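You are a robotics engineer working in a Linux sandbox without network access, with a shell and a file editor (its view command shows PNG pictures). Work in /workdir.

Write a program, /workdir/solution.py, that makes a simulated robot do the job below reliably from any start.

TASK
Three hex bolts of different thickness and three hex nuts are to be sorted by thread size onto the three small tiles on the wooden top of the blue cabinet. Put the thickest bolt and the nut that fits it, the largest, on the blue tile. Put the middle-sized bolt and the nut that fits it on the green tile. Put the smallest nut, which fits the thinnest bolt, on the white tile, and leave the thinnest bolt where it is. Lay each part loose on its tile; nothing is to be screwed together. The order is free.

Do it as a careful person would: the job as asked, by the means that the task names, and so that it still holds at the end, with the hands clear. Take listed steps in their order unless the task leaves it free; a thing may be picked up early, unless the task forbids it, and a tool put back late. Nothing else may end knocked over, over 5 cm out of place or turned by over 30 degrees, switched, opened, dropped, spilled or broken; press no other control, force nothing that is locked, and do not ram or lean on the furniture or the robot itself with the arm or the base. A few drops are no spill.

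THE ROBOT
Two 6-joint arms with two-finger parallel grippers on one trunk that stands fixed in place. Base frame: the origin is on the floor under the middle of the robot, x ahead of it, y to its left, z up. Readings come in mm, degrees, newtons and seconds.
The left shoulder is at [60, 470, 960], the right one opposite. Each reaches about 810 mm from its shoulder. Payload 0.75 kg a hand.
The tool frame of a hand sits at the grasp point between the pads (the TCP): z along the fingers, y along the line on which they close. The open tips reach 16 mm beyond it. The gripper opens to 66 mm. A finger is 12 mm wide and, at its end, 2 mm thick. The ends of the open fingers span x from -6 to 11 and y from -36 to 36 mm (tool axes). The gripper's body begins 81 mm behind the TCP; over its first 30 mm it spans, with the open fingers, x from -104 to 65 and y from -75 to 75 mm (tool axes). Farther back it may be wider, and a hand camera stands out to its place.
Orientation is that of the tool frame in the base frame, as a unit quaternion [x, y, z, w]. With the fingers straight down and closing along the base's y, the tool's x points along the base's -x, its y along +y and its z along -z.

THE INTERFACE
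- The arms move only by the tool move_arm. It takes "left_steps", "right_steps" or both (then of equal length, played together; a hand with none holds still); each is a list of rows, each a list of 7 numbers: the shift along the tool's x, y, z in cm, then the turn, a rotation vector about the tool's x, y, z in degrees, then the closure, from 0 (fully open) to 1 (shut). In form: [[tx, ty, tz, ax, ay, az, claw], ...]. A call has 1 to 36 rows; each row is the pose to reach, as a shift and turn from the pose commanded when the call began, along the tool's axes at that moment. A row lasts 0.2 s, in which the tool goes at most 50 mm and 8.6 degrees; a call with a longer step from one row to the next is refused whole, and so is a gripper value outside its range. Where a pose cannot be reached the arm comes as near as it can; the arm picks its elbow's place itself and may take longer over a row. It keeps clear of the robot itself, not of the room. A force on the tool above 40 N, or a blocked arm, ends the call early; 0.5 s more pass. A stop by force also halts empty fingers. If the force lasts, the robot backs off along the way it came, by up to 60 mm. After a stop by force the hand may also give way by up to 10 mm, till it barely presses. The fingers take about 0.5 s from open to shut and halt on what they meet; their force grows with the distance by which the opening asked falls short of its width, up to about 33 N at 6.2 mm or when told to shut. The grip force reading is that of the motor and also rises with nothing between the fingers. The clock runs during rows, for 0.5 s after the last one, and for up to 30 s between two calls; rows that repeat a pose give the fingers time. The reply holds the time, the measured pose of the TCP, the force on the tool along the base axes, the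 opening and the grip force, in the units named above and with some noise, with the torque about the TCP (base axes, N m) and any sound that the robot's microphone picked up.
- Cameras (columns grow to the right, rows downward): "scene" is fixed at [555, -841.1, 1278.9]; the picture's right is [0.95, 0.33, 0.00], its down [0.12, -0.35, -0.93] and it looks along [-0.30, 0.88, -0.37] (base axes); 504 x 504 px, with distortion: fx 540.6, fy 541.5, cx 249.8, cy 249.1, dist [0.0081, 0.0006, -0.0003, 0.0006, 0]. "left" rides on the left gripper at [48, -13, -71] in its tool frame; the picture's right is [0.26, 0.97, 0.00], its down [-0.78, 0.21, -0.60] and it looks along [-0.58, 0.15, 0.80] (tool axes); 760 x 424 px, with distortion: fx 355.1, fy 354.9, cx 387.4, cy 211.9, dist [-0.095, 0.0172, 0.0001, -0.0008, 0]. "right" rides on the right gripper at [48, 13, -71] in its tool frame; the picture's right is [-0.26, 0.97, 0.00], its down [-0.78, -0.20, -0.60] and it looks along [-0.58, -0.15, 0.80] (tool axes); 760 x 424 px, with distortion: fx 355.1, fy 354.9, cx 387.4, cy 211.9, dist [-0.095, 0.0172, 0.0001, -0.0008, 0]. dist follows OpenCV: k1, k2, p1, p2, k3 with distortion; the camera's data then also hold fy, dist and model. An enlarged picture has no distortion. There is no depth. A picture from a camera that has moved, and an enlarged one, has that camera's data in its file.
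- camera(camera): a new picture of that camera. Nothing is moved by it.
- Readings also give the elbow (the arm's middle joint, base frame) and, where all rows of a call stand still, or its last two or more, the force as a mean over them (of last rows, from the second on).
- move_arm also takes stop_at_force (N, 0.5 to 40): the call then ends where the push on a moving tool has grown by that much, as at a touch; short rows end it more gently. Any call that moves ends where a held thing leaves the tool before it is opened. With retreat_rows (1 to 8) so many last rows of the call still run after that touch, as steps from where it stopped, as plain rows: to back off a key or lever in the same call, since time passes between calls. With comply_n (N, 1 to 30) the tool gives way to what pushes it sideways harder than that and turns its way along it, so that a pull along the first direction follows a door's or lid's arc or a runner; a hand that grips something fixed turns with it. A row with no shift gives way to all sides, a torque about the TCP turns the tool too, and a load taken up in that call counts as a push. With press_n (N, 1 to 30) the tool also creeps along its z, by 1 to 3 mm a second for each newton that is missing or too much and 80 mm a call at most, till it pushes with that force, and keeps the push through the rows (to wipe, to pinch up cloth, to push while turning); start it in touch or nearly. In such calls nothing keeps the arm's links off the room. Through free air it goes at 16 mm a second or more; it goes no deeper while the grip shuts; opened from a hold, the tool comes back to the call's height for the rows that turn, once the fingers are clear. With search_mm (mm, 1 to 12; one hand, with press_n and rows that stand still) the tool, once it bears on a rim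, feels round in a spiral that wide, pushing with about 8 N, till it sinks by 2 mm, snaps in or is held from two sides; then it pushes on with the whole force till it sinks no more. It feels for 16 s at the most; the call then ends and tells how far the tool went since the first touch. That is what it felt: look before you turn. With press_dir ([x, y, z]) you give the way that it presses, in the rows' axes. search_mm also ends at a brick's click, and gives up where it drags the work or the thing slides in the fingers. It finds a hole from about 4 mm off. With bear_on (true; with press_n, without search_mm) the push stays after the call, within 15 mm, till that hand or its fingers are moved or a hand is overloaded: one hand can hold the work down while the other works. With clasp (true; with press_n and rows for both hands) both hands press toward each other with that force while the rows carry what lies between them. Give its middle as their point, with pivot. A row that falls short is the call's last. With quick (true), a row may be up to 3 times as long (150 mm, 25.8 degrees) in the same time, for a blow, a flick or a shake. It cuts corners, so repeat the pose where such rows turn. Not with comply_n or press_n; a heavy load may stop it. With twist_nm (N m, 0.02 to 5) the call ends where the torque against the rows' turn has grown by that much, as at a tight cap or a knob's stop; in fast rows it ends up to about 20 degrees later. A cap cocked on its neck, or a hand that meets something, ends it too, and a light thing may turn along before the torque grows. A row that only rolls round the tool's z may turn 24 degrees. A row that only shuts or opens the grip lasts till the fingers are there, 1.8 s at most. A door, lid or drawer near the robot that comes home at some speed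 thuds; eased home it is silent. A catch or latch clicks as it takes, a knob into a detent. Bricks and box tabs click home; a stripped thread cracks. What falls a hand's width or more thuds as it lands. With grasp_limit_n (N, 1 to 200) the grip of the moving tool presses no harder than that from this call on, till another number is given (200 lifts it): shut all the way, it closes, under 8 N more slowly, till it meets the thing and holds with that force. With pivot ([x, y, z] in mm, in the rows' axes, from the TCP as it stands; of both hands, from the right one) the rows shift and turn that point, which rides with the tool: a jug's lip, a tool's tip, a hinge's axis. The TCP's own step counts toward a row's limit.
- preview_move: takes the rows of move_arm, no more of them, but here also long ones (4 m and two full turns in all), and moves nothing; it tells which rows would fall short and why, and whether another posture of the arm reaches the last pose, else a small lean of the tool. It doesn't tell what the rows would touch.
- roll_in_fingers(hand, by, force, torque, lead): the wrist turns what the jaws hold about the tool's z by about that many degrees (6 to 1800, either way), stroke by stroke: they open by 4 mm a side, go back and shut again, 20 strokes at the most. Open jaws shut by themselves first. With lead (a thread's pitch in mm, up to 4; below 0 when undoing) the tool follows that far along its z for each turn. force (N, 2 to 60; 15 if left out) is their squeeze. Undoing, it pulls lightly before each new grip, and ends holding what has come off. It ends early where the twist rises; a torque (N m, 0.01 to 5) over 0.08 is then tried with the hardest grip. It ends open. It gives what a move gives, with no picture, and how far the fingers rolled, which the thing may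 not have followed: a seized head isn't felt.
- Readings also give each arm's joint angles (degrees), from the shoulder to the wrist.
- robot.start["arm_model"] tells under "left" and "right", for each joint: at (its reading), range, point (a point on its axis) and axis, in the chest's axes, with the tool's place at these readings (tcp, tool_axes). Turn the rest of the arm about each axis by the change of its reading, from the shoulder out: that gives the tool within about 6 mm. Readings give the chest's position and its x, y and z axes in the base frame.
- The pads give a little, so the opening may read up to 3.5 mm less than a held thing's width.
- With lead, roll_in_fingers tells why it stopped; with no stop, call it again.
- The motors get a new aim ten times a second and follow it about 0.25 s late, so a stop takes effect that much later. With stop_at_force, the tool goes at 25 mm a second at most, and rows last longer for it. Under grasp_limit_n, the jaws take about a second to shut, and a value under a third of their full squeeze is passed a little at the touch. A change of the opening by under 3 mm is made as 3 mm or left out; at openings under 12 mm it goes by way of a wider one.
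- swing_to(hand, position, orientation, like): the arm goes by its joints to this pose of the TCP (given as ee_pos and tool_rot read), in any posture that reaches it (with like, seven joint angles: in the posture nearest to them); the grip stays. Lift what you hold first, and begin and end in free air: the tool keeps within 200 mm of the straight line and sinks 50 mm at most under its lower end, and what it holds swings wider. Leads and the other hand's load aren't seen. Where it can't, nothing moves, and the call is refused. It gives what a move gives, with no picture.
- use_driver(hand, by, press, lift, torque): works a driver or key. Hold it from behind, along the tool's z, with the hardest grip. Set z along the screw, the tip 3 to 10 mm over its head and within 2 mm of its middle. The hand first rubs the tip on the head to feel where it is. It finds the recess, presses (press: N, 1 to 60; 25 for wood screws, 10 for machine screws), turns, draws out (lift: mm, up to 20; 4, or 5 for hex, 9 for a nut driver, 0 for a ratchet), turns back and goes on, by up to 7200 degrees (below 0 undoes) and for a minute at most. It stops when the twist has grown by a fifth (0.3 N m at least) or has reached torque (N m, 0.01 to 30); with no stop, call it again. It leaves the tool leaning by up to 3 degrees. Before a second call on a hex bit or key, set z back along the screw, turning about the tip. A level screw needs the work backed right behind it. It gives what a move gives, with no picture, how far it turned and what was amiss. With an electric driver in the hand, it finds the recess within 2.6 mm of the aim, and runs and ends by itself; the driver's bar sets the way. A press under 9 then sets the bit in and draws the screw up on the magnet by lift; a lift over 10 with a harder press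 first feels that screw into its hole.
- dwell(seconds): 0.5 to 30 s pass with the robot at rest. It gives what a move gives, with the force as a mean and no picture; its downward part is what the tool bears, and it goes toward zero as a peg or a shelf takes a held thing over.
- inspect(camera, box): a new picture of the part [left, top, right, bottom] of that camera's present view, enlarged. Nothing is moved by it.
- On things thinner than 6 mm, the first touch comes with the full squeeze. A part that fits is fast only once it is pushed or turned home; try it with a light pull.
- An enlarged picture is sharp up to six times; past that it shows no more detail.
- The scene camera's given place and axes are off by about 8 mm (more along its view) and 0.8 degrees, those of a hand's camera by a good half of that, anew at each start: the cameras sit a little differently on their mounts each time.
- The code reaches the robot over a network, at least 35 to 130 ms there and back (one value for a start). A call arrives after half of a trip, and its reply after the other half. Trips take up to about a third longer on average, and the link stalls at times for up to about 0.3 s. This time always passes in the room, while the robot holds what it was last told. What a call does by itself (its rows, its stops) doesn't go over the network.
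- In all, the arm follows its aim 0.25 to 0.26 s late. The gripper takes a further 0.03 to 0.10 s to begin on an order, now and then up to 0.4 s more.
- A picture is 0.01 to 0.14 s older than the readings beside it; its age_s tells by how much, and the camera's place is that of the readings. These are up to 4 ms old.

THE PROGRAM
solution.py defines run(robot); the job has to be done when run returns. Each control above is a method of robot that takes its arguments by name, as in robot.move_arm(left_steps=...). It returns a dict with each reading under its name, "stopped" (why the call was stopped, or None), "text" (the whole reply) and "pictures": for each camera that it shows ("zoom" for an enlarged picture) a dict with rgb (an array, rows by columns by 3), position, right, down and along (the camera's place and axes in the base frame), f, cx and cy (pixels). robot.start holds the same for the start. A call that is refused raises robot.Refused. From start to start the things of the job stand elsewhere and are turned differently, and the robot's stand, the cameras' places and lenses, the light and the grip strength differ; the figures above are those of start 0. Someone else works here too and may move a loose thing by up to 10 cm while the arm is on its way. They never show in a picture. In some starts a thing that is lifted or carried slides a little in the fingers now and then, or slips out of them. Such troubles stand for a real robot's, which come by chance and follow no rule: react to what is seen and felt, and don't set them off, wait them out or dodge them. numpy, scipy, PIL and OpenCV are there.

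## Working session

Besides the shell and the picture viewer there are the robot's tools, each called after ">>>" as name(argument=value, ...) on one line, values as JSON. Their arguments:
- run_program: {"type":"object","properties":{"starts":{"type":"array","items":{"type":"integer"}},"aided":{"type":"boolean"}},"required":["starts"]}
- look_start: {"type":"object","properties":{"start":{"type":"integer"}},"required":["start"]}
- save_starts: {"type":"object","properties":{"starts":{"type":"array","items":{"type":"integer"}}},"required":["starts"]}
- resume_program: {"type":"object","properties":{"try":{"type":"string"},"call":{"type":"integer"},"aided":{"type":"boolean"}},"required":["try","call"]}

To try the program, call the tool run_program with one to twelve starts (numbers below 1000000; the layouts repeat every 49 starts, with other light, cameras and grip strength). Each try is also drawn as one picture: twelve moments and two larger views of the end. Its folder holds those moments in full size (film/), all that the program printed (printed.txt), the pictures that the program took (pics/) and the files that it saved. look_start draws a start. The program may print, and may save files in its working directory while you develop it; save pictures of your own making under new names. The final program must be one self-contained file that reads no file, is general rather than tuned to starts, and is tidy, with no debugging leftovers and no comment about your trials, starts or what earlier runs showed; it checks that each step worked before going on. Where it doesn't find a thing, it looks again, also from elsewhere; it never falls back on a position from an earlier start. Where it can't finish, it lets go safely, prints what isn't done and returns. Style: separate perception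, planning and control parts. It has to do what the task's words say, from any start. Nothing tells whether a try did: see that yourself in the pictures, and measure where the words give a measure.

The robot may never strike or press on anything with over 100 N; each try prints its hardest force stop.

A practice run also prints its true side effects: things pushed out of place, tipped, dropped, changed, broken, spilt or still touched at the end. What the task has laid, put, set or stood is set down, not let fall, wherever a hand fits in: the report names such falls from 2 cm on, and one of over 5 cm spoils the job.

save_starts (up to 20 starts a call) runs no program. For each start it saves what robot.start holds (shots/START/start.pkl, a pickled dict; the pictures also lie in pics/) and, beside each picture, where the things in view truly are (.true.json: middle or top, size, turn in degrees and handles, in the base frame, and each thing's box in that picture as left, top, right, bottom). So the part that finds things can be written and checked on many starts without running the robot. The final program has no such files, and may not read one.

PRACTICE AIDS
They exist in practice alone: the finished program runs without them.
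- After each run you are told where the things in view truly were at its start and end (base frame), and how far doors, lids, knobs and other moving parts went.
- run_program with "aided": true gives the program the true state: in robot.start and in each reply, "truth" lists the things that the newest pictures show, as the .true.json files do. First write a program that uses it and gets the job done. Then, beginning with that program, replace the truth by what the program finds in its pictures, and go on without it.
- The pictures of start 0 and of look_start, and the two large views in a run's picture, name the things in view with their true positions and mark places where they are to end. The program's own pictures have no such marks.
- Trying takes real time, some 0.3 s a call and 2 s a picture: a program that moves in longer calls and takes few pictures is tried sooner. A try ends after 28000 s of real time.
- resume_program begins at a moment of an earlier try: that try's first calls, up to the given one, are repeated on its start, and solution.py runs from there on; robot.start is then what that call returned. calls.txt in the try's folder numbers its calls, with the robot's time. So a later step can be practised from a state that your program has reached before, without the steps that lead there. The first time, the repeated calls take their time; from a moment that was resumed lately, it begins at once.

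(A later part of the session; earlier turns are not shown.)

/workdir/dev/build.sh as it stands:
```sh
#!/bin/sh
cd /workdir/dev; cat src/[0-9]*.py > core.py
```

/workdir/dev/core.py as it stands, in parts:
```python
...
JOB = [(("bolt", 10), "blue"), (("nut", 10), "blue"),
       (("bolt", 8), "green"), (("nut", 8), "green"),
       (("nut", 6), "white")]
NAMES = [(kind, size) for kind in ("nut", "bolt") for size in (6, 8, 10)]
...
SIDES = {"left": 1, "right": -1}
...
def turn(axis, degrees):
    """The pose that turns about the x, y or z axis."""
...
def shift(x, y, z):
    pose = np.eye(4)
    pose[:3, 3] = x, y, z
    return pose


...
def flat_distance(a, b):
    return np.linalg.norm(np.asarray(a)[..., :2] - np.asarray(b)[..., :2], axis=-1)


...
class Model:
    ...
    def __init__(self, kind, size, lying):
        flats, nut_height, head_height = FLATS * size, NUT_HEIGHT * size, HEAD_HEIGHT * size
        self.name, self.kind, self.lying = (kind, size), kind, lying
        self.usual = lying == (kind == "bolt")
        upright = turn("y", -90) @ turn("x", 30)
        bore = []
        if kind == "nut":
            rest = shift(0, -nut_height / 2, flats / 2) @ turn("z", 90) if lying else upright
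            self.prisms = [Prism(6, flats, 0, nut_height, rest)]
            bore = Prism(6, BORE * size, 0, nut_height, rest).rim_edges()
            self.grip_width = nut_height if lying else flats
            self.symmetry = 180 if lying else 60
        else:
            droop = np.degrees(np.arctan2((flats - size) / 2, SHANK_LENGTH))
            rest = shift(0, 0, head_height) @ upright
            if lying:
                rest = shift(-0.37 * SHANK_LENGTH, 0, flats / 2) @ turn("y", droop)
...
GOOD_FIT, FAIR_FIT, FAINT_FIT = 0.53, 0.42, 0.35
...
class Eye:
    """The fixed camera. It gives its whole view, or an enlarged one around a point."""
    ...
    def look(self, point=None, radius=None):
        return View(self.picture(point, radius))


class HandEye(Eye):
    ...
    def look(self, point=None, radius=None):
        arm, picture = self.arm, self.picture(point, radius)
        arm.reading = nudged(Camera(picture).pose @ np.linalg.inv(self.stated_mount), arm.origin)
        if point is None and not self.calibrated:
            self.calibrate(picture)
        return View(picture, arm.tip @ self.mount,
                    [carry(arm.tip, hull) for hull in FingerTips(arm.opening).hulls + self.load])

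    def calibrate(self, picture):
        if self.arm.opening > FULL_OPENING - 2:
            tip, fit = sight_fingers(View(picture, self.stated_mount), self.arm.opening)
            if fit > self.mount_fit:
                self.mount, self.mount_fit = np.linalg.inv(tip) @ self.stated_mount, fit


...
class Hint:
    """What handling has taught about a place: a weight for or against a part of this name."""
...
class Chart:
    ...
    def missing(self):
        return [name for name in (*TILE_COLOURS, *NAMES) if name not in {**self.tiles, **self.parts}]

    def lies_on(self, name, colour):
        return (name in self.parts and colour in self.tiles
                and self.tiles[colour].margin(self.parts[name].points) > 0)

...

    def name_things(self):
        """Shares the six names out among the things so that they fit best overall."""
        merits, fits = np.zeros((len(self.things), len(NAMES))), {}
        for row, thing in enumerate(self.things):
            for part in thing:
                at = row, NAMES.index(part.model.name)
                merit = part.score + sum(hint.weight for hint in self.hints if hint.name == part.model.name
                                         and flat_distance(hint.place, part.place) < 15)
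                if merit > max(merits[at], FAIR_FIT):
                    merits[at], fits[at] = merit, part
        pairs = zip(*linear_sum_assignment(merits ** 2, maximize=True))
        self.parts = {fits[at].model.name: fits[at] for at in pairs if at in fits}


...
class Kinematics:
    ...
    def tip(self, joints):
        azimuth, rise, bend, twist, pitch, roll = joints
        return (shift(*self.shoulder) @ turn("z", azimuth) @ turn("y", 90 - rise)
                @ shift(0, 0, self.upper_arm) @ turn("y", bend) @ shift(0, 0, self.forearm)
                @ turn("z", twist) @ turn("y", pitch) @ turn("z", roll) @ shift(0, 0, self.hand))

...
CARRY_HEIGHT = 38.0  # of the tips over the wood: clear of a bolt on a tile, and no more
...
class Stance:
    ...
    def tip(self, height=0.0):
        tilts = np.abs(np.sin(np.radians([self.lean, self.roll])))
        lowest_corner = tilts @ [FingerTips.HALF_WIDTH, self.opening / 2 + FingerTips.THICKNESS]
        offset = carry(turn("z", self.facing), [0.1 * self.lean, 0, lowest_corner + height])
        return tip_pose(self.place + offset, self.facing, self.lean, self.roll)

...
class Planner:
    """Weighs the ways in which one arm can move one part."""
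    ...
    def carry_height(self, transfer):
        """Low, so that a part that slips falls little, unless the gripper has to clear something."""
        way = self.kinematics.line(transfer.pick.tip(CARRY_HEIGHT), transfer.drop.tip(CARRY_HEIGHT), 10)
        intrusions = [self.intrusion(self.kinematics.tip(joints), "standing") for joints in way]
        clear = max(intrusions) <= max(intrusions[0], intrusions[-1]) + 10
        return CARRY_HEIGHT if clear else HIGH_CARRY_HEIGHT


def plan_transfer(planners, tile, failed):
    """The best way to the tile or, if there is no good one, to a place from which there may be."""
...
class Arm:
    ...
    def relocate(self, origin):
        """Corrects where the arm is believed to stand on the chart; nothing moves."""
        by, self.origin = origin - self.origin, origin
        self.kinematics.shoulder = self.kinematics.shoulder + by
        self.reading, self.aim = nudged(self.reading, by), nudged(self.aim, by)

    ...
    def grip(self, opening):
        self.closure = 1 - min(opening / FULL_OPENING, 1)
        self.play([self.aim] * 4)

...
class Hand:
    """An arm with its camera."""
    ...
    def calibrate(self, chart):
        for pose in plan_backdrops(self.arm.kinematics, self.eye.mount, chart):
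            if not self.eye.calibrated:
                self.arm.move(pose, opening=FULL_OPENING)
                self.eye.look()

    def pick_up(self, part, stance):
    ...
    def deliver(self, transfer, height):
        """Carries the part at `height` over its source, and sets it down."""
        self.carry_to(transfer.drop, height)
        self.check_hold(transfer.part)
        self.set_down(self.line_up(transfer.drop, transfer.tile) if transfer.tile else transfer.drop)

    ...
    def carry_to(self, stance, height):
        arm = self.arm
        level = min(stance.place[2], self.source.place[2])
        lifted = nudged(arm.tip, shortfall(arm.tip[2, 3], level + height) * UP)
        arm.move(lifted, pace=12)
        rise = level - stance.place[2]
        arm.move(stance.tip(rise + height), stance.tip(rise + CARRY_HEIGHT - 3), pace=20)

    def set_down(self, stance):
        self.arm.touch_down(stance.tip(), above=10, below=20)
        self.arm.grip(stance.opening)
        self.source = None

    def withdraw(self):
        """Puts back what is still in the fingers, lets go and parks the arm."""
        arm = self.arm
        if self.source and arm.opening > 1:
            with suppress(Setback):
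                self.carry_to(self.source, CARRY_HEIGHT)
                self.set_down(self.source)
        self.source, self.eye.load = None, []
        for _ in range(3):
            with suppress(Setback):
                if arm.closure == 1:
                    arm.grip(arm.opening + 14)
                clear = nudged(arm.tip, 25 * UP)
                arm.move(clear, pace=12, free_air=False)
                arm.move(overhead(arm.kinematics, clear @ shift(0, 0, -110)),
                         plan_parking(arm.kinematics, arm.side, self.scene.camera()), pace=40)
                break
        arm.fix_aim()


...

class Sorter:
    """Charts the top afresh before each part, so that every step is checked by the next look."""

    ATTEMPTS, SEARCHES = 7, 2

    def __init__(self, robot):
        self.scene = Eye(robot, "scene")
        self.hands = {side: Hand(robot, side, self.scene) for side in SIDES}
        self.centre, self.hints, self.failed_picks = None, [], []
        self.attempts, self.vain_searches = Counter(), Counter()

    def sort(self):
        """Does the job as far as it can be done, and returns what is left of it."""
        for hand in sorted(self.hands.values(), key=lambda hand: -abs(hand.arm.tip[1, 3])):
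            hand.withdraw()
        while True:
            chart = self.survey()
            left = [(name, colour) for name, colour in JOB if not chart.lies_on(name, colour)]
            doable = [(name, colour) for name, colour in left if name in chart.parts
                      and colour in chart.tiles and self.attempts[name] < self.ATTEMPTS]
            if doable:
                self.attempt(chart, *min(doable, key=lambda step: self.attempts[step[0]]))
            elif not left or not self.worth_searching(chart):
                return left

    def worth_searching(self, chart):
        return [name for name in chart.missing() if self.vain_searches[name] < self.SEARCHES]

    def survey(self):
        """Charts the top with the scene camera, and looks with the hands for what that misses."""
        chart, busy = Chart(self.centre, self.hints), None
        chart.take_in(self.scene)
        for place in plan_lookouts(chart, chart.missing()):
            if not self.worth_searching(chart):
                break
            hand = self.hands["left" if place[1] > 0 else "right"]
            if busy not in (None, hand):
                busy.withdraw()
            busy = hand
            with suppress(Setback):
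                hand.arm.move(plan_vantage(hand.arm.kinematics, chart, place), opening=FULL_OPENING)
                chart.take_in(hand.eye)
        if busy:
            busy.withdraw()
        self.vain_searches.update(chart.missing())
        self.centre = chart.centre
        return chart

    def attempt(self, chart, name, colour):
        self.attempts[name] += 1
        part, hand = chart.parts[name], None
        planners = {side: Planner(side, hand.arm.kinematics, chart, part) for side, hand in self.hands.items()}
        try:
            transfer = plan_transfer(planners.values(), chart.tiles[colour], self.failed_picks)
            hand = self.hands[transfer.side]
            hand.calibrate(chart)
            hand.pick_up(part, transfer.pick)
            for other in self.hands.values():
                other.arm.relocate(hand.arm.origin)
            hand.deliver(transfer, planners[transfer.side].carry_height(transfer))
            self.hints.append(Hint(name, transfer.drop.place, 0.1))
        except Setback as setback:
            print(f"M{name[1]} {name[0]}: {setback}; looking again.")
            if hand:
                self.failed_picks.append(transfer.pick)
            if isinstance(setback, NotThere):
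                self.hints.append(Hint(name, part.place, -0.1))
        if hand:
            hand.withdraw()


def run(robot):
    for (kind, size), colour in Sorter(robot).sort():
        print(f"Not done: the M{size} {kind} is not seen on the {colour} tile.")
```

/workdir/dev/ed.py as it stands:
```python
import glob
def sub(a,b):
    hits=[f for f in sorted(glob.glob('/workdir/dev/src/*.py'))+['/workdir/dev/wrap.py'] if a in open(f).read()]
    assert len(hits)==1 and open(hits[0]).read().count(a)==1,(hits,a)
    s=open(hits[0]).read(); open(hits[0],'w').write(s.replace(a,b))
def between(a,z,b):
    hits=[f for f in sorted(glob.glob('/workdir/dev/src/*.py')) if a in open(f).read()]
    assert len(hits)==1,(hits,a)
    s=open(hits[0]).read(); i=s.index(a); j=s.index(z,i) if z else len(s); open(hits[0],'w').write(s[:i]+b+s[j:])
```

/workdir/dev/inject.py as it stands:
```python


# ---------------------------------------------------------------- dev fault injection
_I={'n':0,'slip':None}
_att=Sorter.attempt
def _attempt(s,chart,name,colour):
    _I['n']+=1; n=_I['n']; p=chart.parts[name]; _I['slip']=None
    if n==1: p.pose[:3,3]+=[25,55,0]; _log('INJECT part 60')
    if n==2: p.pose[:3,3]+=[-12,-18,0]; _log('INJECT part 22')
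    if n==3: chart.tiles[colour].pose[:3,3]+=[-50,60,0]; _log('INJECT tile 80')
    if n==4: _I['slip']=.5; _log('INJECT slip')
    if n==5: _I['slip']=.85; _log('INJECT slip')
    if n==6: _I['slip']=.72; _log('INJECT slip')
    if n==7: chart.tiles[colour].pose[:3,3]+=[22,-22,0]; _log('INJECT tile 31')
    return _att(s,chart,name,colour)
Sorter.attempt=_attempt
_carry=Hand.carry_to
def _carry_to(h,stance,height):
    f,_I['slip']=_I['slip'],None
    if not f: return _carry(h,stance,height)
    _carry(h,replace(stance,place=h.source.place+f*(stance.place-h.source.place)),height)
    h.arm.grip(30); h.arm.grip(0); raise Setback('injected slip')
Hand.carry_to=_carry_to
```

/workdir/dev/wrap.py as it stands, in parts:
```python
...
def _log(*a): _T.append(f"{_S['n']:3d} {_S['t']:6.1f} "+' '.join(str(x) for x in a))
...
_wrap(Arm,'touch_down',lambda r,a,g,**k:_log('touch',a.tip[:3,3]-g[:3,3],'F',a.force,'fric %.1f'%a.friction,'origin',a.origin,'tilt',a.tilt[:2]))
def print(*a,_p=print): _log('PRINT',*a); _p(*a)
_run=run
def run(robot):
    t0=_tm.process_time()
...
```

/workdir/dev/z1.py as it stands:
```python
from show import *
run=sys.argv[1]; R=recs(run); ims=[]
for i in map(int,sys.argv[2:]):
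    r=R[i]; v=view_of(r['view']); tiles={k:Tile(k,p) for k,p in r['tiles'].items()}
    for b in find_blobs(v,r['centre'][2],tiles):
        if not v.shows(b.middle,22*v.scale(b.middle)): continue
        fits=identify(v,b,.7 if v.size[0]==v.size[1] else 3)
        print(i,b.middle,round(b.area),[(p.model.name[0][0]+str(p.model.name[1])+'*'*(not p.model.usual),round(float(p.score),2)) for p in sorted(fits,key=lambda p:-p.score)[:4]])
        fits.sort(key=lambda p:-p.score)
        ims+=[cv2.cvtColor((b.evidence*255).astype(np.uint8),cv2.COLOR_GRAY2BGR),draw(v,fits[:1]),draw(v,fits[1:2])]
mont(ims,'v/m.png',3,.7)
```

View /workdir/dev/v/m.png

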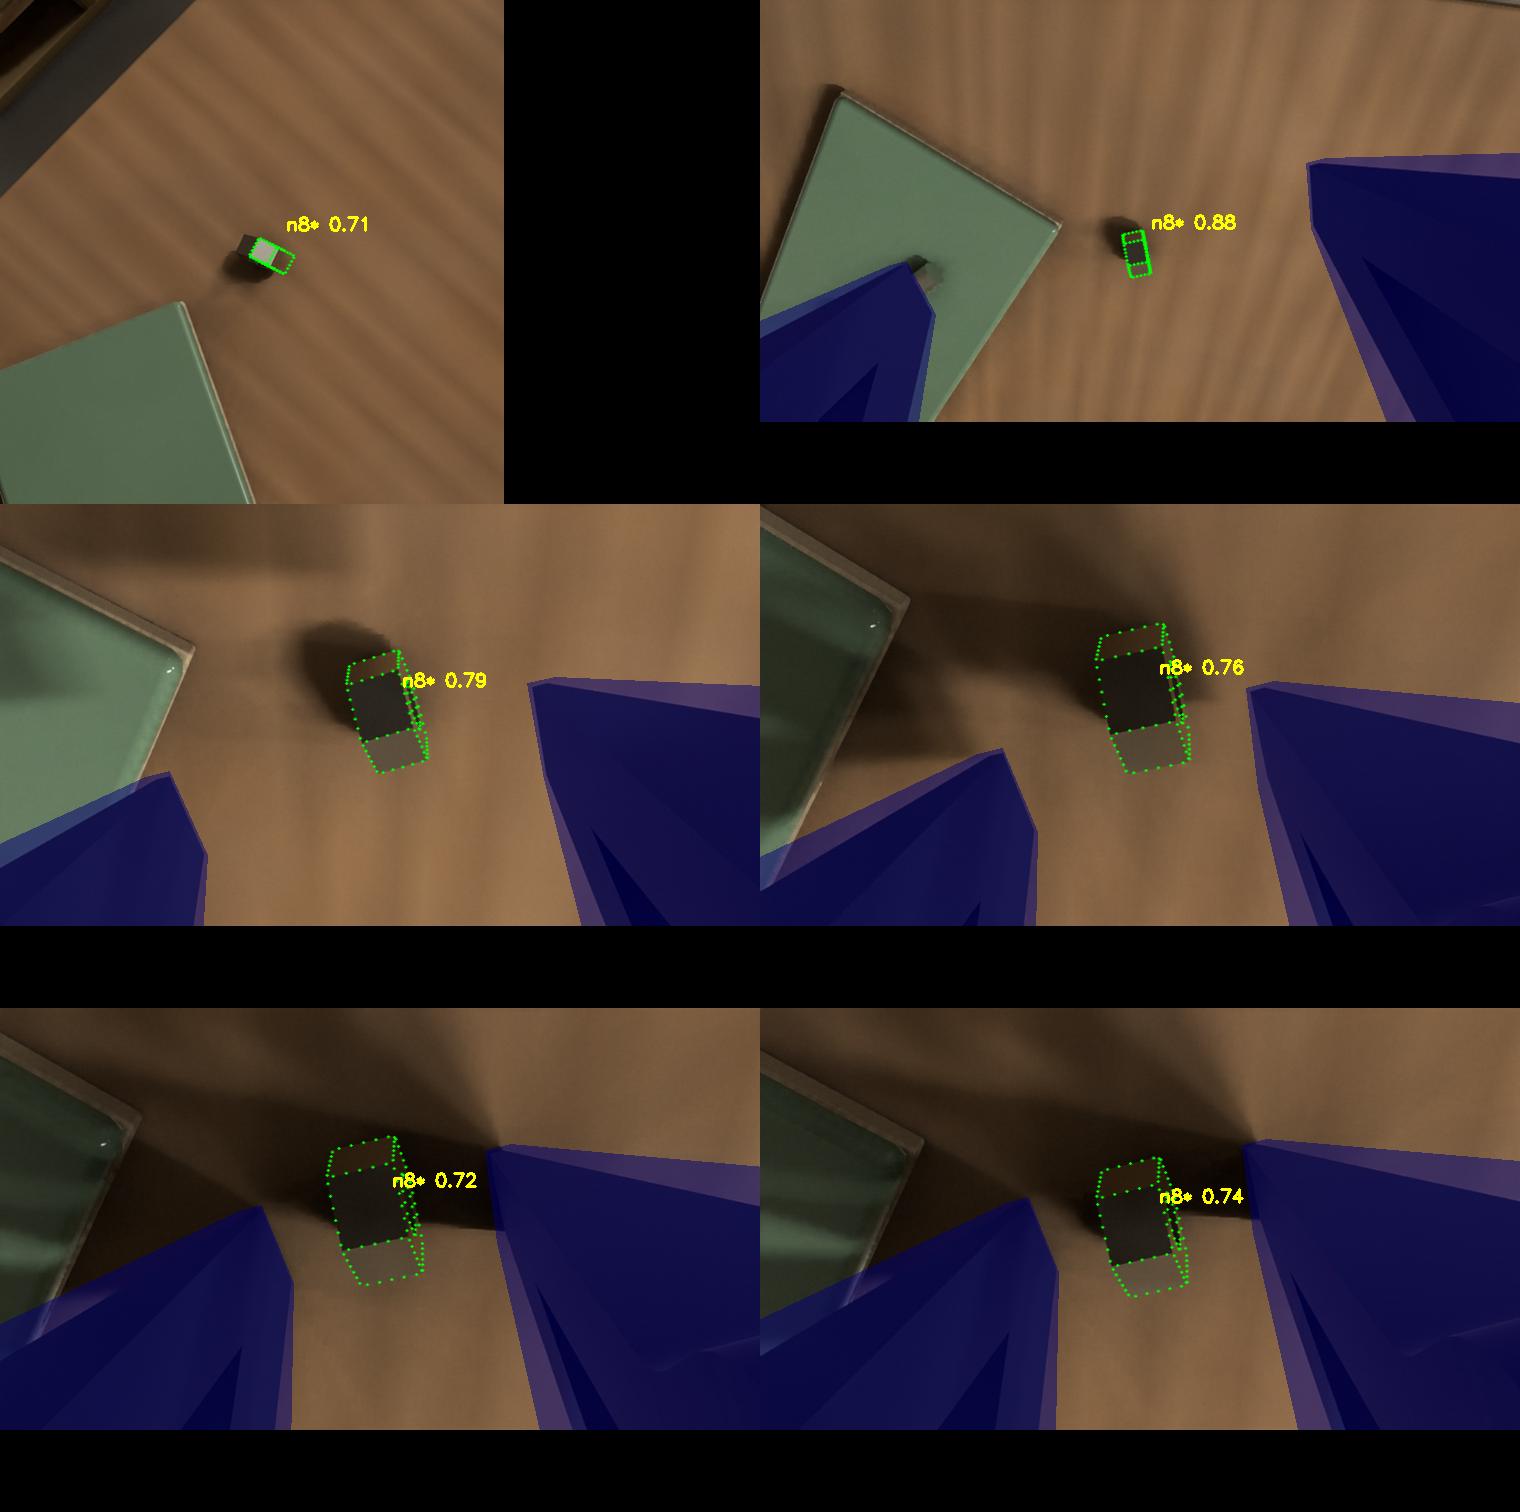

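```bash
cd /workdir/dev; cp -r src src_009; cat > /tmp/e1.py <<'E'
from ed import *
sub('''            rest = shift(0, -nut_height / 2, flats / 2) @ turn("z", 90) if lying else upright
''','''            on_side = shift(0, -nut_height / 2, flats / 2) @ turn("z", 90) @ turn("x", 30)
            rest = on_side if lying else upright
''')
between('''    def name_things(self):''',None,'''    def name_things(self, hopeful=False):
        """Shares the six names out among the things so that they fit best overall.

        If `hopeful`, names that would be left over also go to things that fit them only faintly.
        """
        merits, fits = np.zeros((len(self.things), len(NAMES))), {}
        for row, thing in enumerate(self.things):
            for part in thing:
                at = row, NAMES.index(part.model.name)
                merit = part.score + sum(hint.weight for hint in self.hints if hint.name == part.model.name
                                         and flat_distance(hint.place, part.place) < 15)
                if merit < FAIR_FIT:
                    merit *= 0.01 * (hopeful and part.score > FAINT_FIT)
                if merit > merits[at]:
                    merits[at], fits[at] = merit, part
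        pairs = zip(*linear_sum_assignment(merits ** 2, maximize=True))
        self.parts = {fits[at].model.name: fits[at] for at in pairs if at in fits}


''')
sub('''        self.vain_searches.update(chart.missing())
        self.centre = chart.centre
''','''        self.vain_searches = Counter({name: self.vain_searches[name] + 1 for name in chart.missing()})
        self.centre = chart.centre
        chart.name_things(hopeful=True)
''')
sub('''        if self.source and arm.opening > 1:
            with suppress(Setback):
                self.carry_to(self.source, CARRY_HEIGHT)
                self.set_down(self.source)
''','''        if self.source:
            with suppress(Setback):
                self.put_back()
''')
sub('''    def withdraw(self):
        """Puts back''','''    def put_back(self):
        self.arm.grip(0)
        if self.arm.opening > 1:
            self.carry_to(self.source, CARRY_HEIGHT)
            self.set_down(self.source)

    def withdraw(self):
        """Puts back''')
between('''class Sorter:''','''    def worth_searching''','''class Sorter:
    """Charts the top afresh before each part, so that every step is checked by the next look."""

    ATTEMPTS, SEARCHES = 7, 2

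    def __init__(self, robot):
        self.scene = Eye(robot, "scene")
        self.hands = {side: Hand(robot, side, self.scene) for side in SIDES}
        self.origin = np.zeros(3)  # the arms' place on the chart, as the last good grasp has shown it
        self.centre, self.hints, self.failed_picks = None, [], []
        self.attempts, self.vain_searches = Counter(), Counter()
        self.undone = list(JOB)

    def sort(self):
        """Does the job as far as it can be done."""
        self.withdraw()
        while True:
            chart = self.survey()
            self.undone = [(name, colour) for name, colour in JOB if not chart.lies_on(name, colour)]
            doable = [(name, colour) for name, colour in self.undone if name in chart.parts
                      and colour in chart.tiles and self.attempts[name] < self.ATTEMPTS]
            if doable:
                self.attempt(chart, *min(doable, key=lambda step: self.attempts[step[0]]))
            elif not self.undone or not self.worth_searching(chart):
                return

    def withdraw(self):
        for hand in sorted(self.hands.values(), key=lambda hand: -abs(hand.arm.tip[1, 3])):
            hand.withdraw()

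''')
between('''    def attempt(self, chart''',None,'''    def attempt(self, chart, name, colour):
        self.attempts[name] += 1
        part, hand = chart.parts[name], None
        planners = {side: Planner(side, hand.arm.kinematics, chart, part) for side, hand in self.hands.items()}
        try:
            transfer = plan_transfer(planners.values(), chart.tiles[colour], self.failed_picks)
            hand = self.hands[transfer.side]
            hand.calibrate(chart)
            hand.pick_up(part, transfer.pick)
            self.origin = hand.arm.origin
            hand.deliver(transfer, planners[transfer.side].carry_height(transfer))
            self.hints.append(Hint(name, transfer.drop.place, 0.1))
        except Setback as setback:
            print(f"M{name[1]} {name[0]}: {setback}; looking again.")
            if hand:
                self.failed_picks.append(transfer.pick)
            if isinstance(setback, NotThere):
                self.hints.append(Hint(name, part.place, -0.1))
        if hand:
            hand.withdraw()
        for hand in self.hands.values():
            hand.arm.relocate(self.origin)


def run(robot):
    sorter = Sorter(robot)
    try:
        sorter.sort()
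    except Exception as error:  # whatever went wrong, the hands must not be left holding or low
        print(f"Giving up: {error!r}")
        sorter.withdraw()
    for (kind, size), colour in sorter.undone:
        print(f"Not done: the M{size} {kind} is not seen on the {colour} tile.")
''')
sub('''def print(*a,_p=print): _log('PRINT',*a); _p(*a)''','''def print(*a,_p=print):
    _log('PRINT',*a); _p(*a)
    if 'Giving' in a[0]: _log(_tb.format_exc())''')
E
PYTHONPATH=. python3 /tmp/e1.py; ./build.sh; python3 z1.py 009_start12 59 122; python3 z1.py 009_start15 60 181;  grep -E "zoom" ../runs/009_start15/trace.txt | tail -12 | cut -c1-150; grep -v ' mv ' ../runs/009_start15/trace.txt | grep -E 'INJECT|sight|PRINT|tile ' | head -30 | cut -c1-150
```

```text
59 [ 393.8 -183.5  886.2] 187 [('n8*', 0.54), ('n8', 0.3), ('n6', 0.24), ('n10*', 0.21)]
122 [ 393.9 -183.5  886.2] 188 [('n8*', 0.53), ('n8', 0.32), ('n6', 0.25), ('n10', 0.21)]
60 [ 487.1 -267.6  902.4] 216 [('b10', 0.44), ('n8*', 0.43), ('b8', 0.41), ('n8', 0.32)]
181 [ 487.2 -267.6  902.4] 218 [('b10', 0.46), ('n8*', 0.44), ('b8', 0.44), ('n8', 0.32)]
422  930.5   zoom 239 [ 237.0 -384.0  902.0] []
423  930.5   zoom 240 [ 396.0 -391.0  902.0] []
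424  930.5   zoom 241 [ 614.0 -396.0  902.0] [[('b6', 0.36), ('b8', 0.28)], [('b6', 0.39), ('b10', 0.14)]]
425  930.5   zoom 242 [457.0 -58.0 910.0] [[('n6', 0.8), ('b6*', 0.52)]]
426  930.5   zoom 243 [ 889.0 -118.0  902.0] []
427  930.5   zoom 244 [316.0 526.0 902.0] []
428  930.5   zoom 245 [298.0  -7.0 902.0] []
429  930.5   zoom 246 [ 479.0 -423.0  902.0] []
430  930.5   zoom 247 [ 554.0 -418.0  902.0] []
431  930.5   zoom 248 [ 634.0 -412.0  902.0] []
432  930.5   zoom 249 [304.0 144.0 902.0] []
433  930.5   zoom 250 [300.0 -81.0 902.0] []
 20   12.5 INJECT part 60
 22   49.8 sight 11 b10 -> b10 0.48 d [-28.3 -27.8 -16.7] yaw 1 tilt [-1.8 -2.0]
 22   49.8 PRINT M10 bolt: it seems to have been moved; looking again.
 38   57.6 INJECT part 22
 40  101.3 sight 25 n10 -> n10 0.58 d [ 10.3  40.8 -12.6] yaw 1 tilt [-0.8 -1.8]
 40  101.3 PRINT M10 nut: it seems to have been moved; looking again.
 55  109.6 INJECT tile 80
 57  152.4 sight 38 b8 -> b8 0.68 d [ -8.5  27.9 -10.4] yaw -4 tilt [ 1.2 -2.4]
 57  152.4 PRINT M8 bolt: it seems to have been moved; looking again.
 71  162.9 INJECT slip
 73  204.3 sight 50 n8 -> n8 0.87 d [-0.3 22.5 -6.9] yaw -1 tilt [ 1.0 -1.4]
 75  206.9 sight 51 n8 -> n8 0.85 d [-1.4  0.9 -1.2] yaw -1 tilt [-1.5 -0.1]
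 77  209.1 sight 52 n8 -> n8 0.84 d [-0.2  0.0  0.1] yaw 0 tilt [ 0.2 -0.3]
 84  216.7 sight 53 n8 -> n8 0.88 d [0.1 0.1 0.2] yaw -0 tilt [ 0.6 -0.2]
 89  226.0 PRINT M8 nut: injected slip; looking again.
117  234.2 INJECT slip
119  313.5 sight 78 n6 -> n6 0.86 d [-6.8 -1.6  3.2] yaw -1 tilt [0.7 0.2]
121  315.7 sight 79 n6 -> n6 0.86 d [-0.3  0.8 -1.6] yaw -1 tilt [-0.2 -1.1]
123  317.9 sight 80 n6 -> n6 0.86 d [-0.4 -0.1  0.3] yaw 1 tilt [1.3 0.2]
131  326.4 sight 81 n6 -> n6 0.85 d [0.4 0.2 0.2] yaw -0 tilt [1.0 0.4]
136  336.9 PRINT M6 nut: injected slip; looking again.
165  345.7 INJECT slip
167  426.6 sight 107 b10 -> b10 0.71 d [ 4.4 14.8 -3.1] yaw 1 tilt [-2.2 -2.0]
169  429.3 sight 108 b10 -> b10 0.75 d [-1.0 -1.3  2.1] yaw -0 tilt [-0.3 -0.8]
171  431.9 sight 109 b10 -> b10 0.77 d [-0.0 -0.3  0.7] yaw -0 tilt [ 0.0 -0.5]
177  438.3 sight 110 b10 -> b10 0.80 d [ 0.2  0.3 -0.2] yaw -0 tilt [0.0 0.0]
182  449.9 PRINT M10 bolt: injected slip; looking again.
211  459.1 INJECT tile 31
213  536.2 sight 136 n10 -> n10 0.74 d [-1.8 -5.6  2.5] yaw 2 tilt [ 0.4 -0.3]
215  538.5 sight 137 n10 -> n10 0.63 d [ 0.6 -0.1 -0.5] yaw -0 tilt [0.7 0.6]
```

View /workdir/dev/v/m.png

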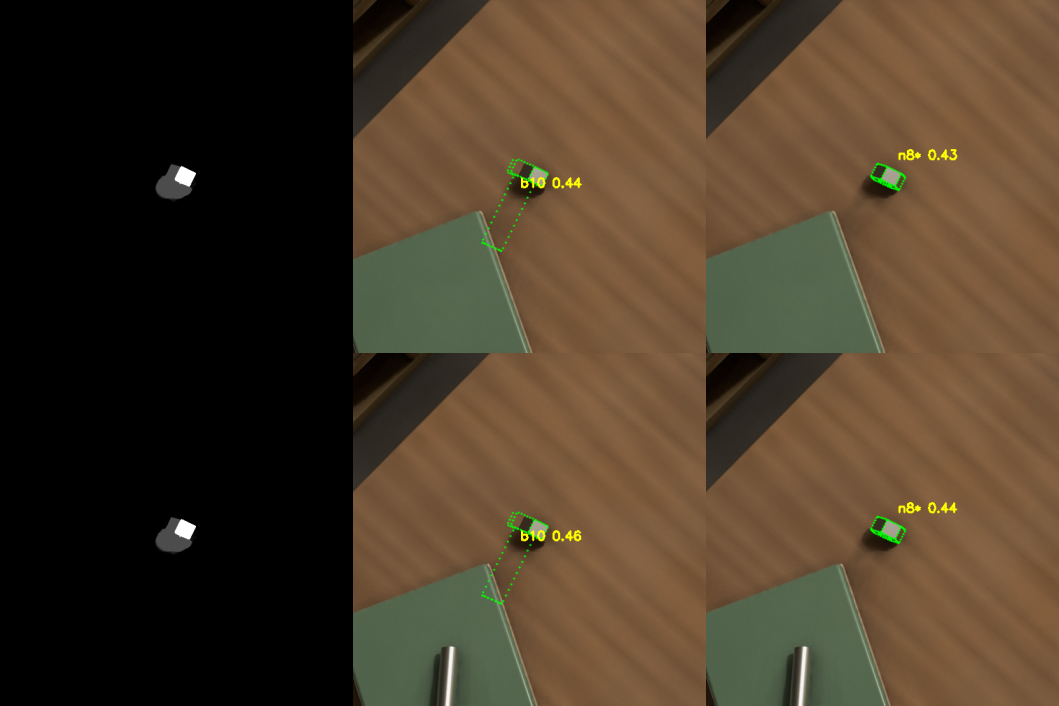

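```bash
cd /workdir/dev; cat > /tmp/e2.py <<'E'
from ed import *
sub('''        self.centre = chart.centre
        chart.name_things(hopeful=True)
''','''        self.centre = chart.centre
''')
sub("ATTEMPTS, SEARCHES = 7, 2","ROUNDS, ATTEMPTS, SEARCHES = 45, 7, 2")
between('''        while True:
            chart = self.survey()''','''    def withdraw(self):
        for hand''','''        for _ in range(self.ROUNDS):
            chart = self.survey()
            self.undone = [(name, colour) for name, colour in JOB if not chart.lies_on(name, colour)]
            if not self.doable(chart):
                if self.undone and self.worth_searching(chart):
                    continue
                chart.name_things(hopeful=True)
            if not self.doable(chart):
                return
            self.attempt(chart, *min(self.doable(chart), key=lambda step: self.attempts[step[0]]))

    def doable(self, chart):
        return [(name, colour) for name, colour in self.undone
                if name in chart.parts and colour in chart.tiles and self.attempts[name] < self.ATTEMPTS]

''')
E
PYTHONPATH=. python3 /tmp/e2.py
cat >> inject.py <<'E'
_tr=Planner.transfers
def _transfers(s,tile,failed):
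    if _I['n'] in (8,9): _log('INJECT relay'); return []
    return _tr(s,tile,failed)
Planner.transfers=_transfers
E
./build.sh; cat core.py wrap.py inject.py > ../solution.py; cd ..; python3 -B -c "import solution"
```

```text
(no output)
```

>>> run_program(starts=[12,18,19], aided=true)

```text
start 12: the program ran to its end; ended at 1315 s after 621 calls; force stops 0; side effects: none; picture: runs/010_start12/film.png
truly, at the start (base frame, mm): size ten hex bolt middle [345.0, 167.0, 896.0], turned 169.0 degrees; wall tile middle [556.0, 194.0, 892.0], turned 13.0 degrees; size ten hex nut middle [437.0, 84.0, 892.0], turned -82.0 degrees; size eight hex bolt middle [386.0, -56.0, 894.0], turned 147.0 degrees; wall tile middle [480.0, -202.0, 892.0], turned 165.0 degrees; size eight hex nut middle [366.0, -190.0, 891.0], turned -88.0 degrees; size six hex nut middle [340.0, -12.0, 891.0], turned 35.0 degrees; wall tile middle [565.0, 26.0, 892.0], turned -135.0 degrees; tiling case right catch middle [405.0, 362.0, 986.0], turned to 0.0 degrees (shut 0.0, open 100.0); size six hex bolt middle [555.0, 15.0, 901.0], turned 135.0 degrees; spray bottle middle [716.0, 201.0, 1023.0], turned -90.0 degrees; top blue drawer middle [498.0, -77.0, 741.0], slid to 0.0 (shut 0.0, open 425.0); tiling case lid middle [544.0, 505.0, 1007.0], turned to -0.0 degrees (shut 0.0, open 100.0); tiling case middle [522.0, 498.0, 933.0], turned -86.0 degrees
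truly, at the end (base frame, mm): size ten hex bolt middle [551.0, 196.0, 904.0], turned 162.0 degrees; wall tile middle [556.0, 194.0, 892.0], turned 13.0 degrees; size ten hex nut middle [528.0, 185.0, 900.0], turned -90.0 degrees; size eight hex bolt middle [479.0, -202.0, 902.0], turned -1.0 degrees; wall tile middle [480.0, -202.0, 892.0], turned 165.0 degrees; size eight hex nut middle [522.0, -202.0, 899.0], turned 148.0 degrees; size six hex nut middle [550.0, 41.0, 899.0], turned 50.0 degrees; wall tile middle [565.0, 26.0, 892.0], turned -135.0 degrees; tiling case right catch middle [405.0, 362.0, 986.0], turned to 0.0 degrees (shut 0.0, open 100.0); tiling case lid middle [544.0, 505.0, 1007.0], turned to -0.0 degrees (shut 0.0, open 100.0); tiling case middle [522.0, 498.0, 933.0], turned -86.0 degrees
truly, parts that move: tiling case right catch turns from 0 (shut) to 100 (open) degrees: 0 at the start, 0 to 0 on the way, 0 at the end; top blue drawer slides from 0 (shut) to 425 (open) mm: 0 at the start, 0 to 0 on the way, 0 at the end; tiling case lid turns from 0 (shut) to 100 (open) degrees: -0 at the start, -0 to -0 on the way, -0 at the end; middle blue drawer slides from 0 (shut) to 425 (open) mm: 0 at the start, 0 to 0 on the way, 0 at the end; spray bottle trigger turns from 0 (shut) to 20 (open) degrees: -0 at the start, -0 to -0 on the way, -0 at the end; tiling case left catch turns from 0 (shut) to 100 (open) degrees: 0 at the start, 0 to 0 on the way, 0 at the end
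M10 bolt: the hand's camera does not see it there; looking again.
M8 bolt: the green tile is not where it was; looking again.
M8 nut: injected slip; looking again.
M6 nut: injected slip; looking again.
M10 bolt: injected slip; looking again.

start 18: the program ran to its end; ended at 1247 s after 601 calls; force stops 0; side effects: none; picture: runs/010_start18/film.png
truly, at the start (base frame, mm): size ten hex bolt middle [286.0, 218.0, 896.0], turned -8.0 degrees; wall tile middle [410.0, 172.0, 892.0], turned 16.0 degrees; size ten hex nut middle [318.0, 43.0, 892.0], turned -142.0 degrees; size eight hex bolt middle [257.0, -66.0, 894.0], turned 133.0 degrees; wall tile middle [470.0, -134.0, 892.0], turned -67.0 degrees; size eight hex nut middle [371.0, -108.0, 891.0], turned 70.0 degrees; size six hex nut middle [271.0, -15.0, 891.0], turned 81.0 degrees; wall tile middle [456.0, 24.0, 892.0], turned 20.0 degrees; size six hex bolt middle [470.0, 29.0, 901.0], turned -70.0 degrees; tiling case right catch middle [389.0, 377.0, 986.0], turned to 0.0 degrees (shut 0.0, open 100.0); top blue drawer middle [448.0, -27.0, 741.0], slid to 0.0 (shut 0.0, open 425.0)
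truly, at the end (base frame, mm): size ten hex bolt middle [430.0, 178.0, 902.0], turned -171.0 degrees; wall tile middle [410.0, 172.0, 892.0], turned 16.0 degrees; size ten hex nut middle [379.0, 163.0, 900.0], turned -138.0 degrees; size eight hex bolt middle [483.0, -165.0, 902.0], turned 69.0 degrees; wall tile middle [470.0, -134.0, 892.0], turned -67.0 degrees; size eight hex nut middle [493.0, -170.0, 899.0], turned 29.0 degrees; size six hex nut middle [403.0, 6.0, 901.0], turned 36.0 degrees; wall tile middle [456.0, 24.0, 892.0], turned 20.0 degrees; tiling case right catch middle [389.0, 377.0, 986.0], turned to 0.0 degrees (shut 0.0, open 100.0); tiling case lid middle [528.0, 520.0, 1007.0], turned to -0.0 degrees (shut 0.0, open 100.0); tiling case middle [506.0, 513.0, 933.0], turned -86.0 degrees
truly, parts that move: tiling case right catch turns from 0 (shut) to 100 (open) degrees: 0 at the start, 0 to 0 on the way, 0 at the end; top blue drawer slides from 0 (shut) to 425 (open) mm: 0 at the start, 0 to 0 on the way, 0 at the end; tiling case lid turns from 0 (shut) to 100 (open) degrees: -0 at the start, -0 to -0 on the way, -0 at the end; middle blue drawer slides from 0 (shut) to 425 (open) mm: 0 at the start, 0 to 0 on the way, 0 at the end
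M10 bolt: it seems to have been moved; looking again.
M8 nut: injected slip; looking again.
M6 nut: injected slip; looking again.
M10 bolt: injected slip; looking again.

start 19: the program ran to its end; ended at 705 s after 471 calls; force stops 0; side effects: none; picture: runs/010_start19/film.png
truly, at the start (base frame, mm): size ten hex bolt middle [324.0, 322.0, 896.0], turned 142.0 degrees; wall tile middle [472.0, 307.0, 892.0], turned -17.0 degrees; size ten hex nut middle [420.0, 205.0, 892.0], turned -139.0 degrees; size eight hex bolt middle [333.0, 83.0, 894.0], turned 58.0 degrees; wall tile middle [576.0, 16.0, 892.0], turned -176.0 degrees; size eight hex nut middle [406.0, -23.0, 891.0], turned 137.0 degrees; size six hex nut middle [368.0, 136.0, 891.0], turned 26.0 degrees; wall tile middle [553.0, 167.0, 892.0], turned -172.0 degrees; tiling case right catch middle [439.0, 518.0, 986.0], turned to 0.0 degrees (shut 0.0, open 100.0); size six hex bolt middle [538.0, 164.0, 901.0], turned 98.0 degrees; top blue drawer middle [498.0, -27.0, 741.0], slid to 0.0 (shut 0.0, open 425.0); spray bottle middle [750.0, 356.0, 1023.0], turned -90.0 degrees; tiling case lid middle [578.0, 661.0, 1007.0], turned to -0.0 degrees (shut 0.0, open 100.0)
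truly, at the end (base frame, mm): size ten hex bolt middle [499.0, 298.0, 902.0], turned 153.0 degrees; wall tile middle [472.0, 307.0, 892.0], turned -17.0 degrees; size ten hex nut middle [449.0, 314.0, 900.0], turned -114.0 degrees; size eight hex bolt middle [540.0, 4.0, 902.0], turned 39.0 degrees; wall tile middle [576.0, 16.0, 892.0], turned -176.0 degrees; size eight hex nut middle [589.0, 26.0, 902.0], turned -40.0 degrees; size six hex nut middle [570.0, 193.0, 901.0], turned 92.0 degrees; wall tile middle [553.0, 167.0, 892.0], turned -172.0 degrees; tiling case right catch middle [439.0, 518.0, 986.0], turned to 0.0 degrees (shut 0.0, open 100.0); tiling case lid middle [578.0, 661.0, 1007.0], turned to -0.0 degrees (shut 0.0, open 100.0); tiling case middle [556.0, 654.0, 933.0], turned -86.0 degrees
truly, parts that move: tiling case right catch turns from 0 (shut) to 100 (open) degrees: 0 at the start, 0 to 0 on the way, 0 at the end; top blue drawer slides from 0 (shut) to 425 (open) mm: 0 at the start, 0 to 0 on the way, 0 at the end; tiling case lid turns from 0 (shut) to 100 (open) degrees: -0 at the start, -0 to -0 on the way, -0 at the end; middle blue drawer slides from 0 (shut) to 425 (open) mm: 0 at the start, 0 to 0 on the way, 0 at the end
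M10 bolt: the hand's camera does not see it there; looking again.
M8 bolt: the green tile is not where it was; looking again.
M8 nut: injected slip; looking again.
M6 nut: injected slip; looking again.
M10 bolt: injected slip; looking again.
```

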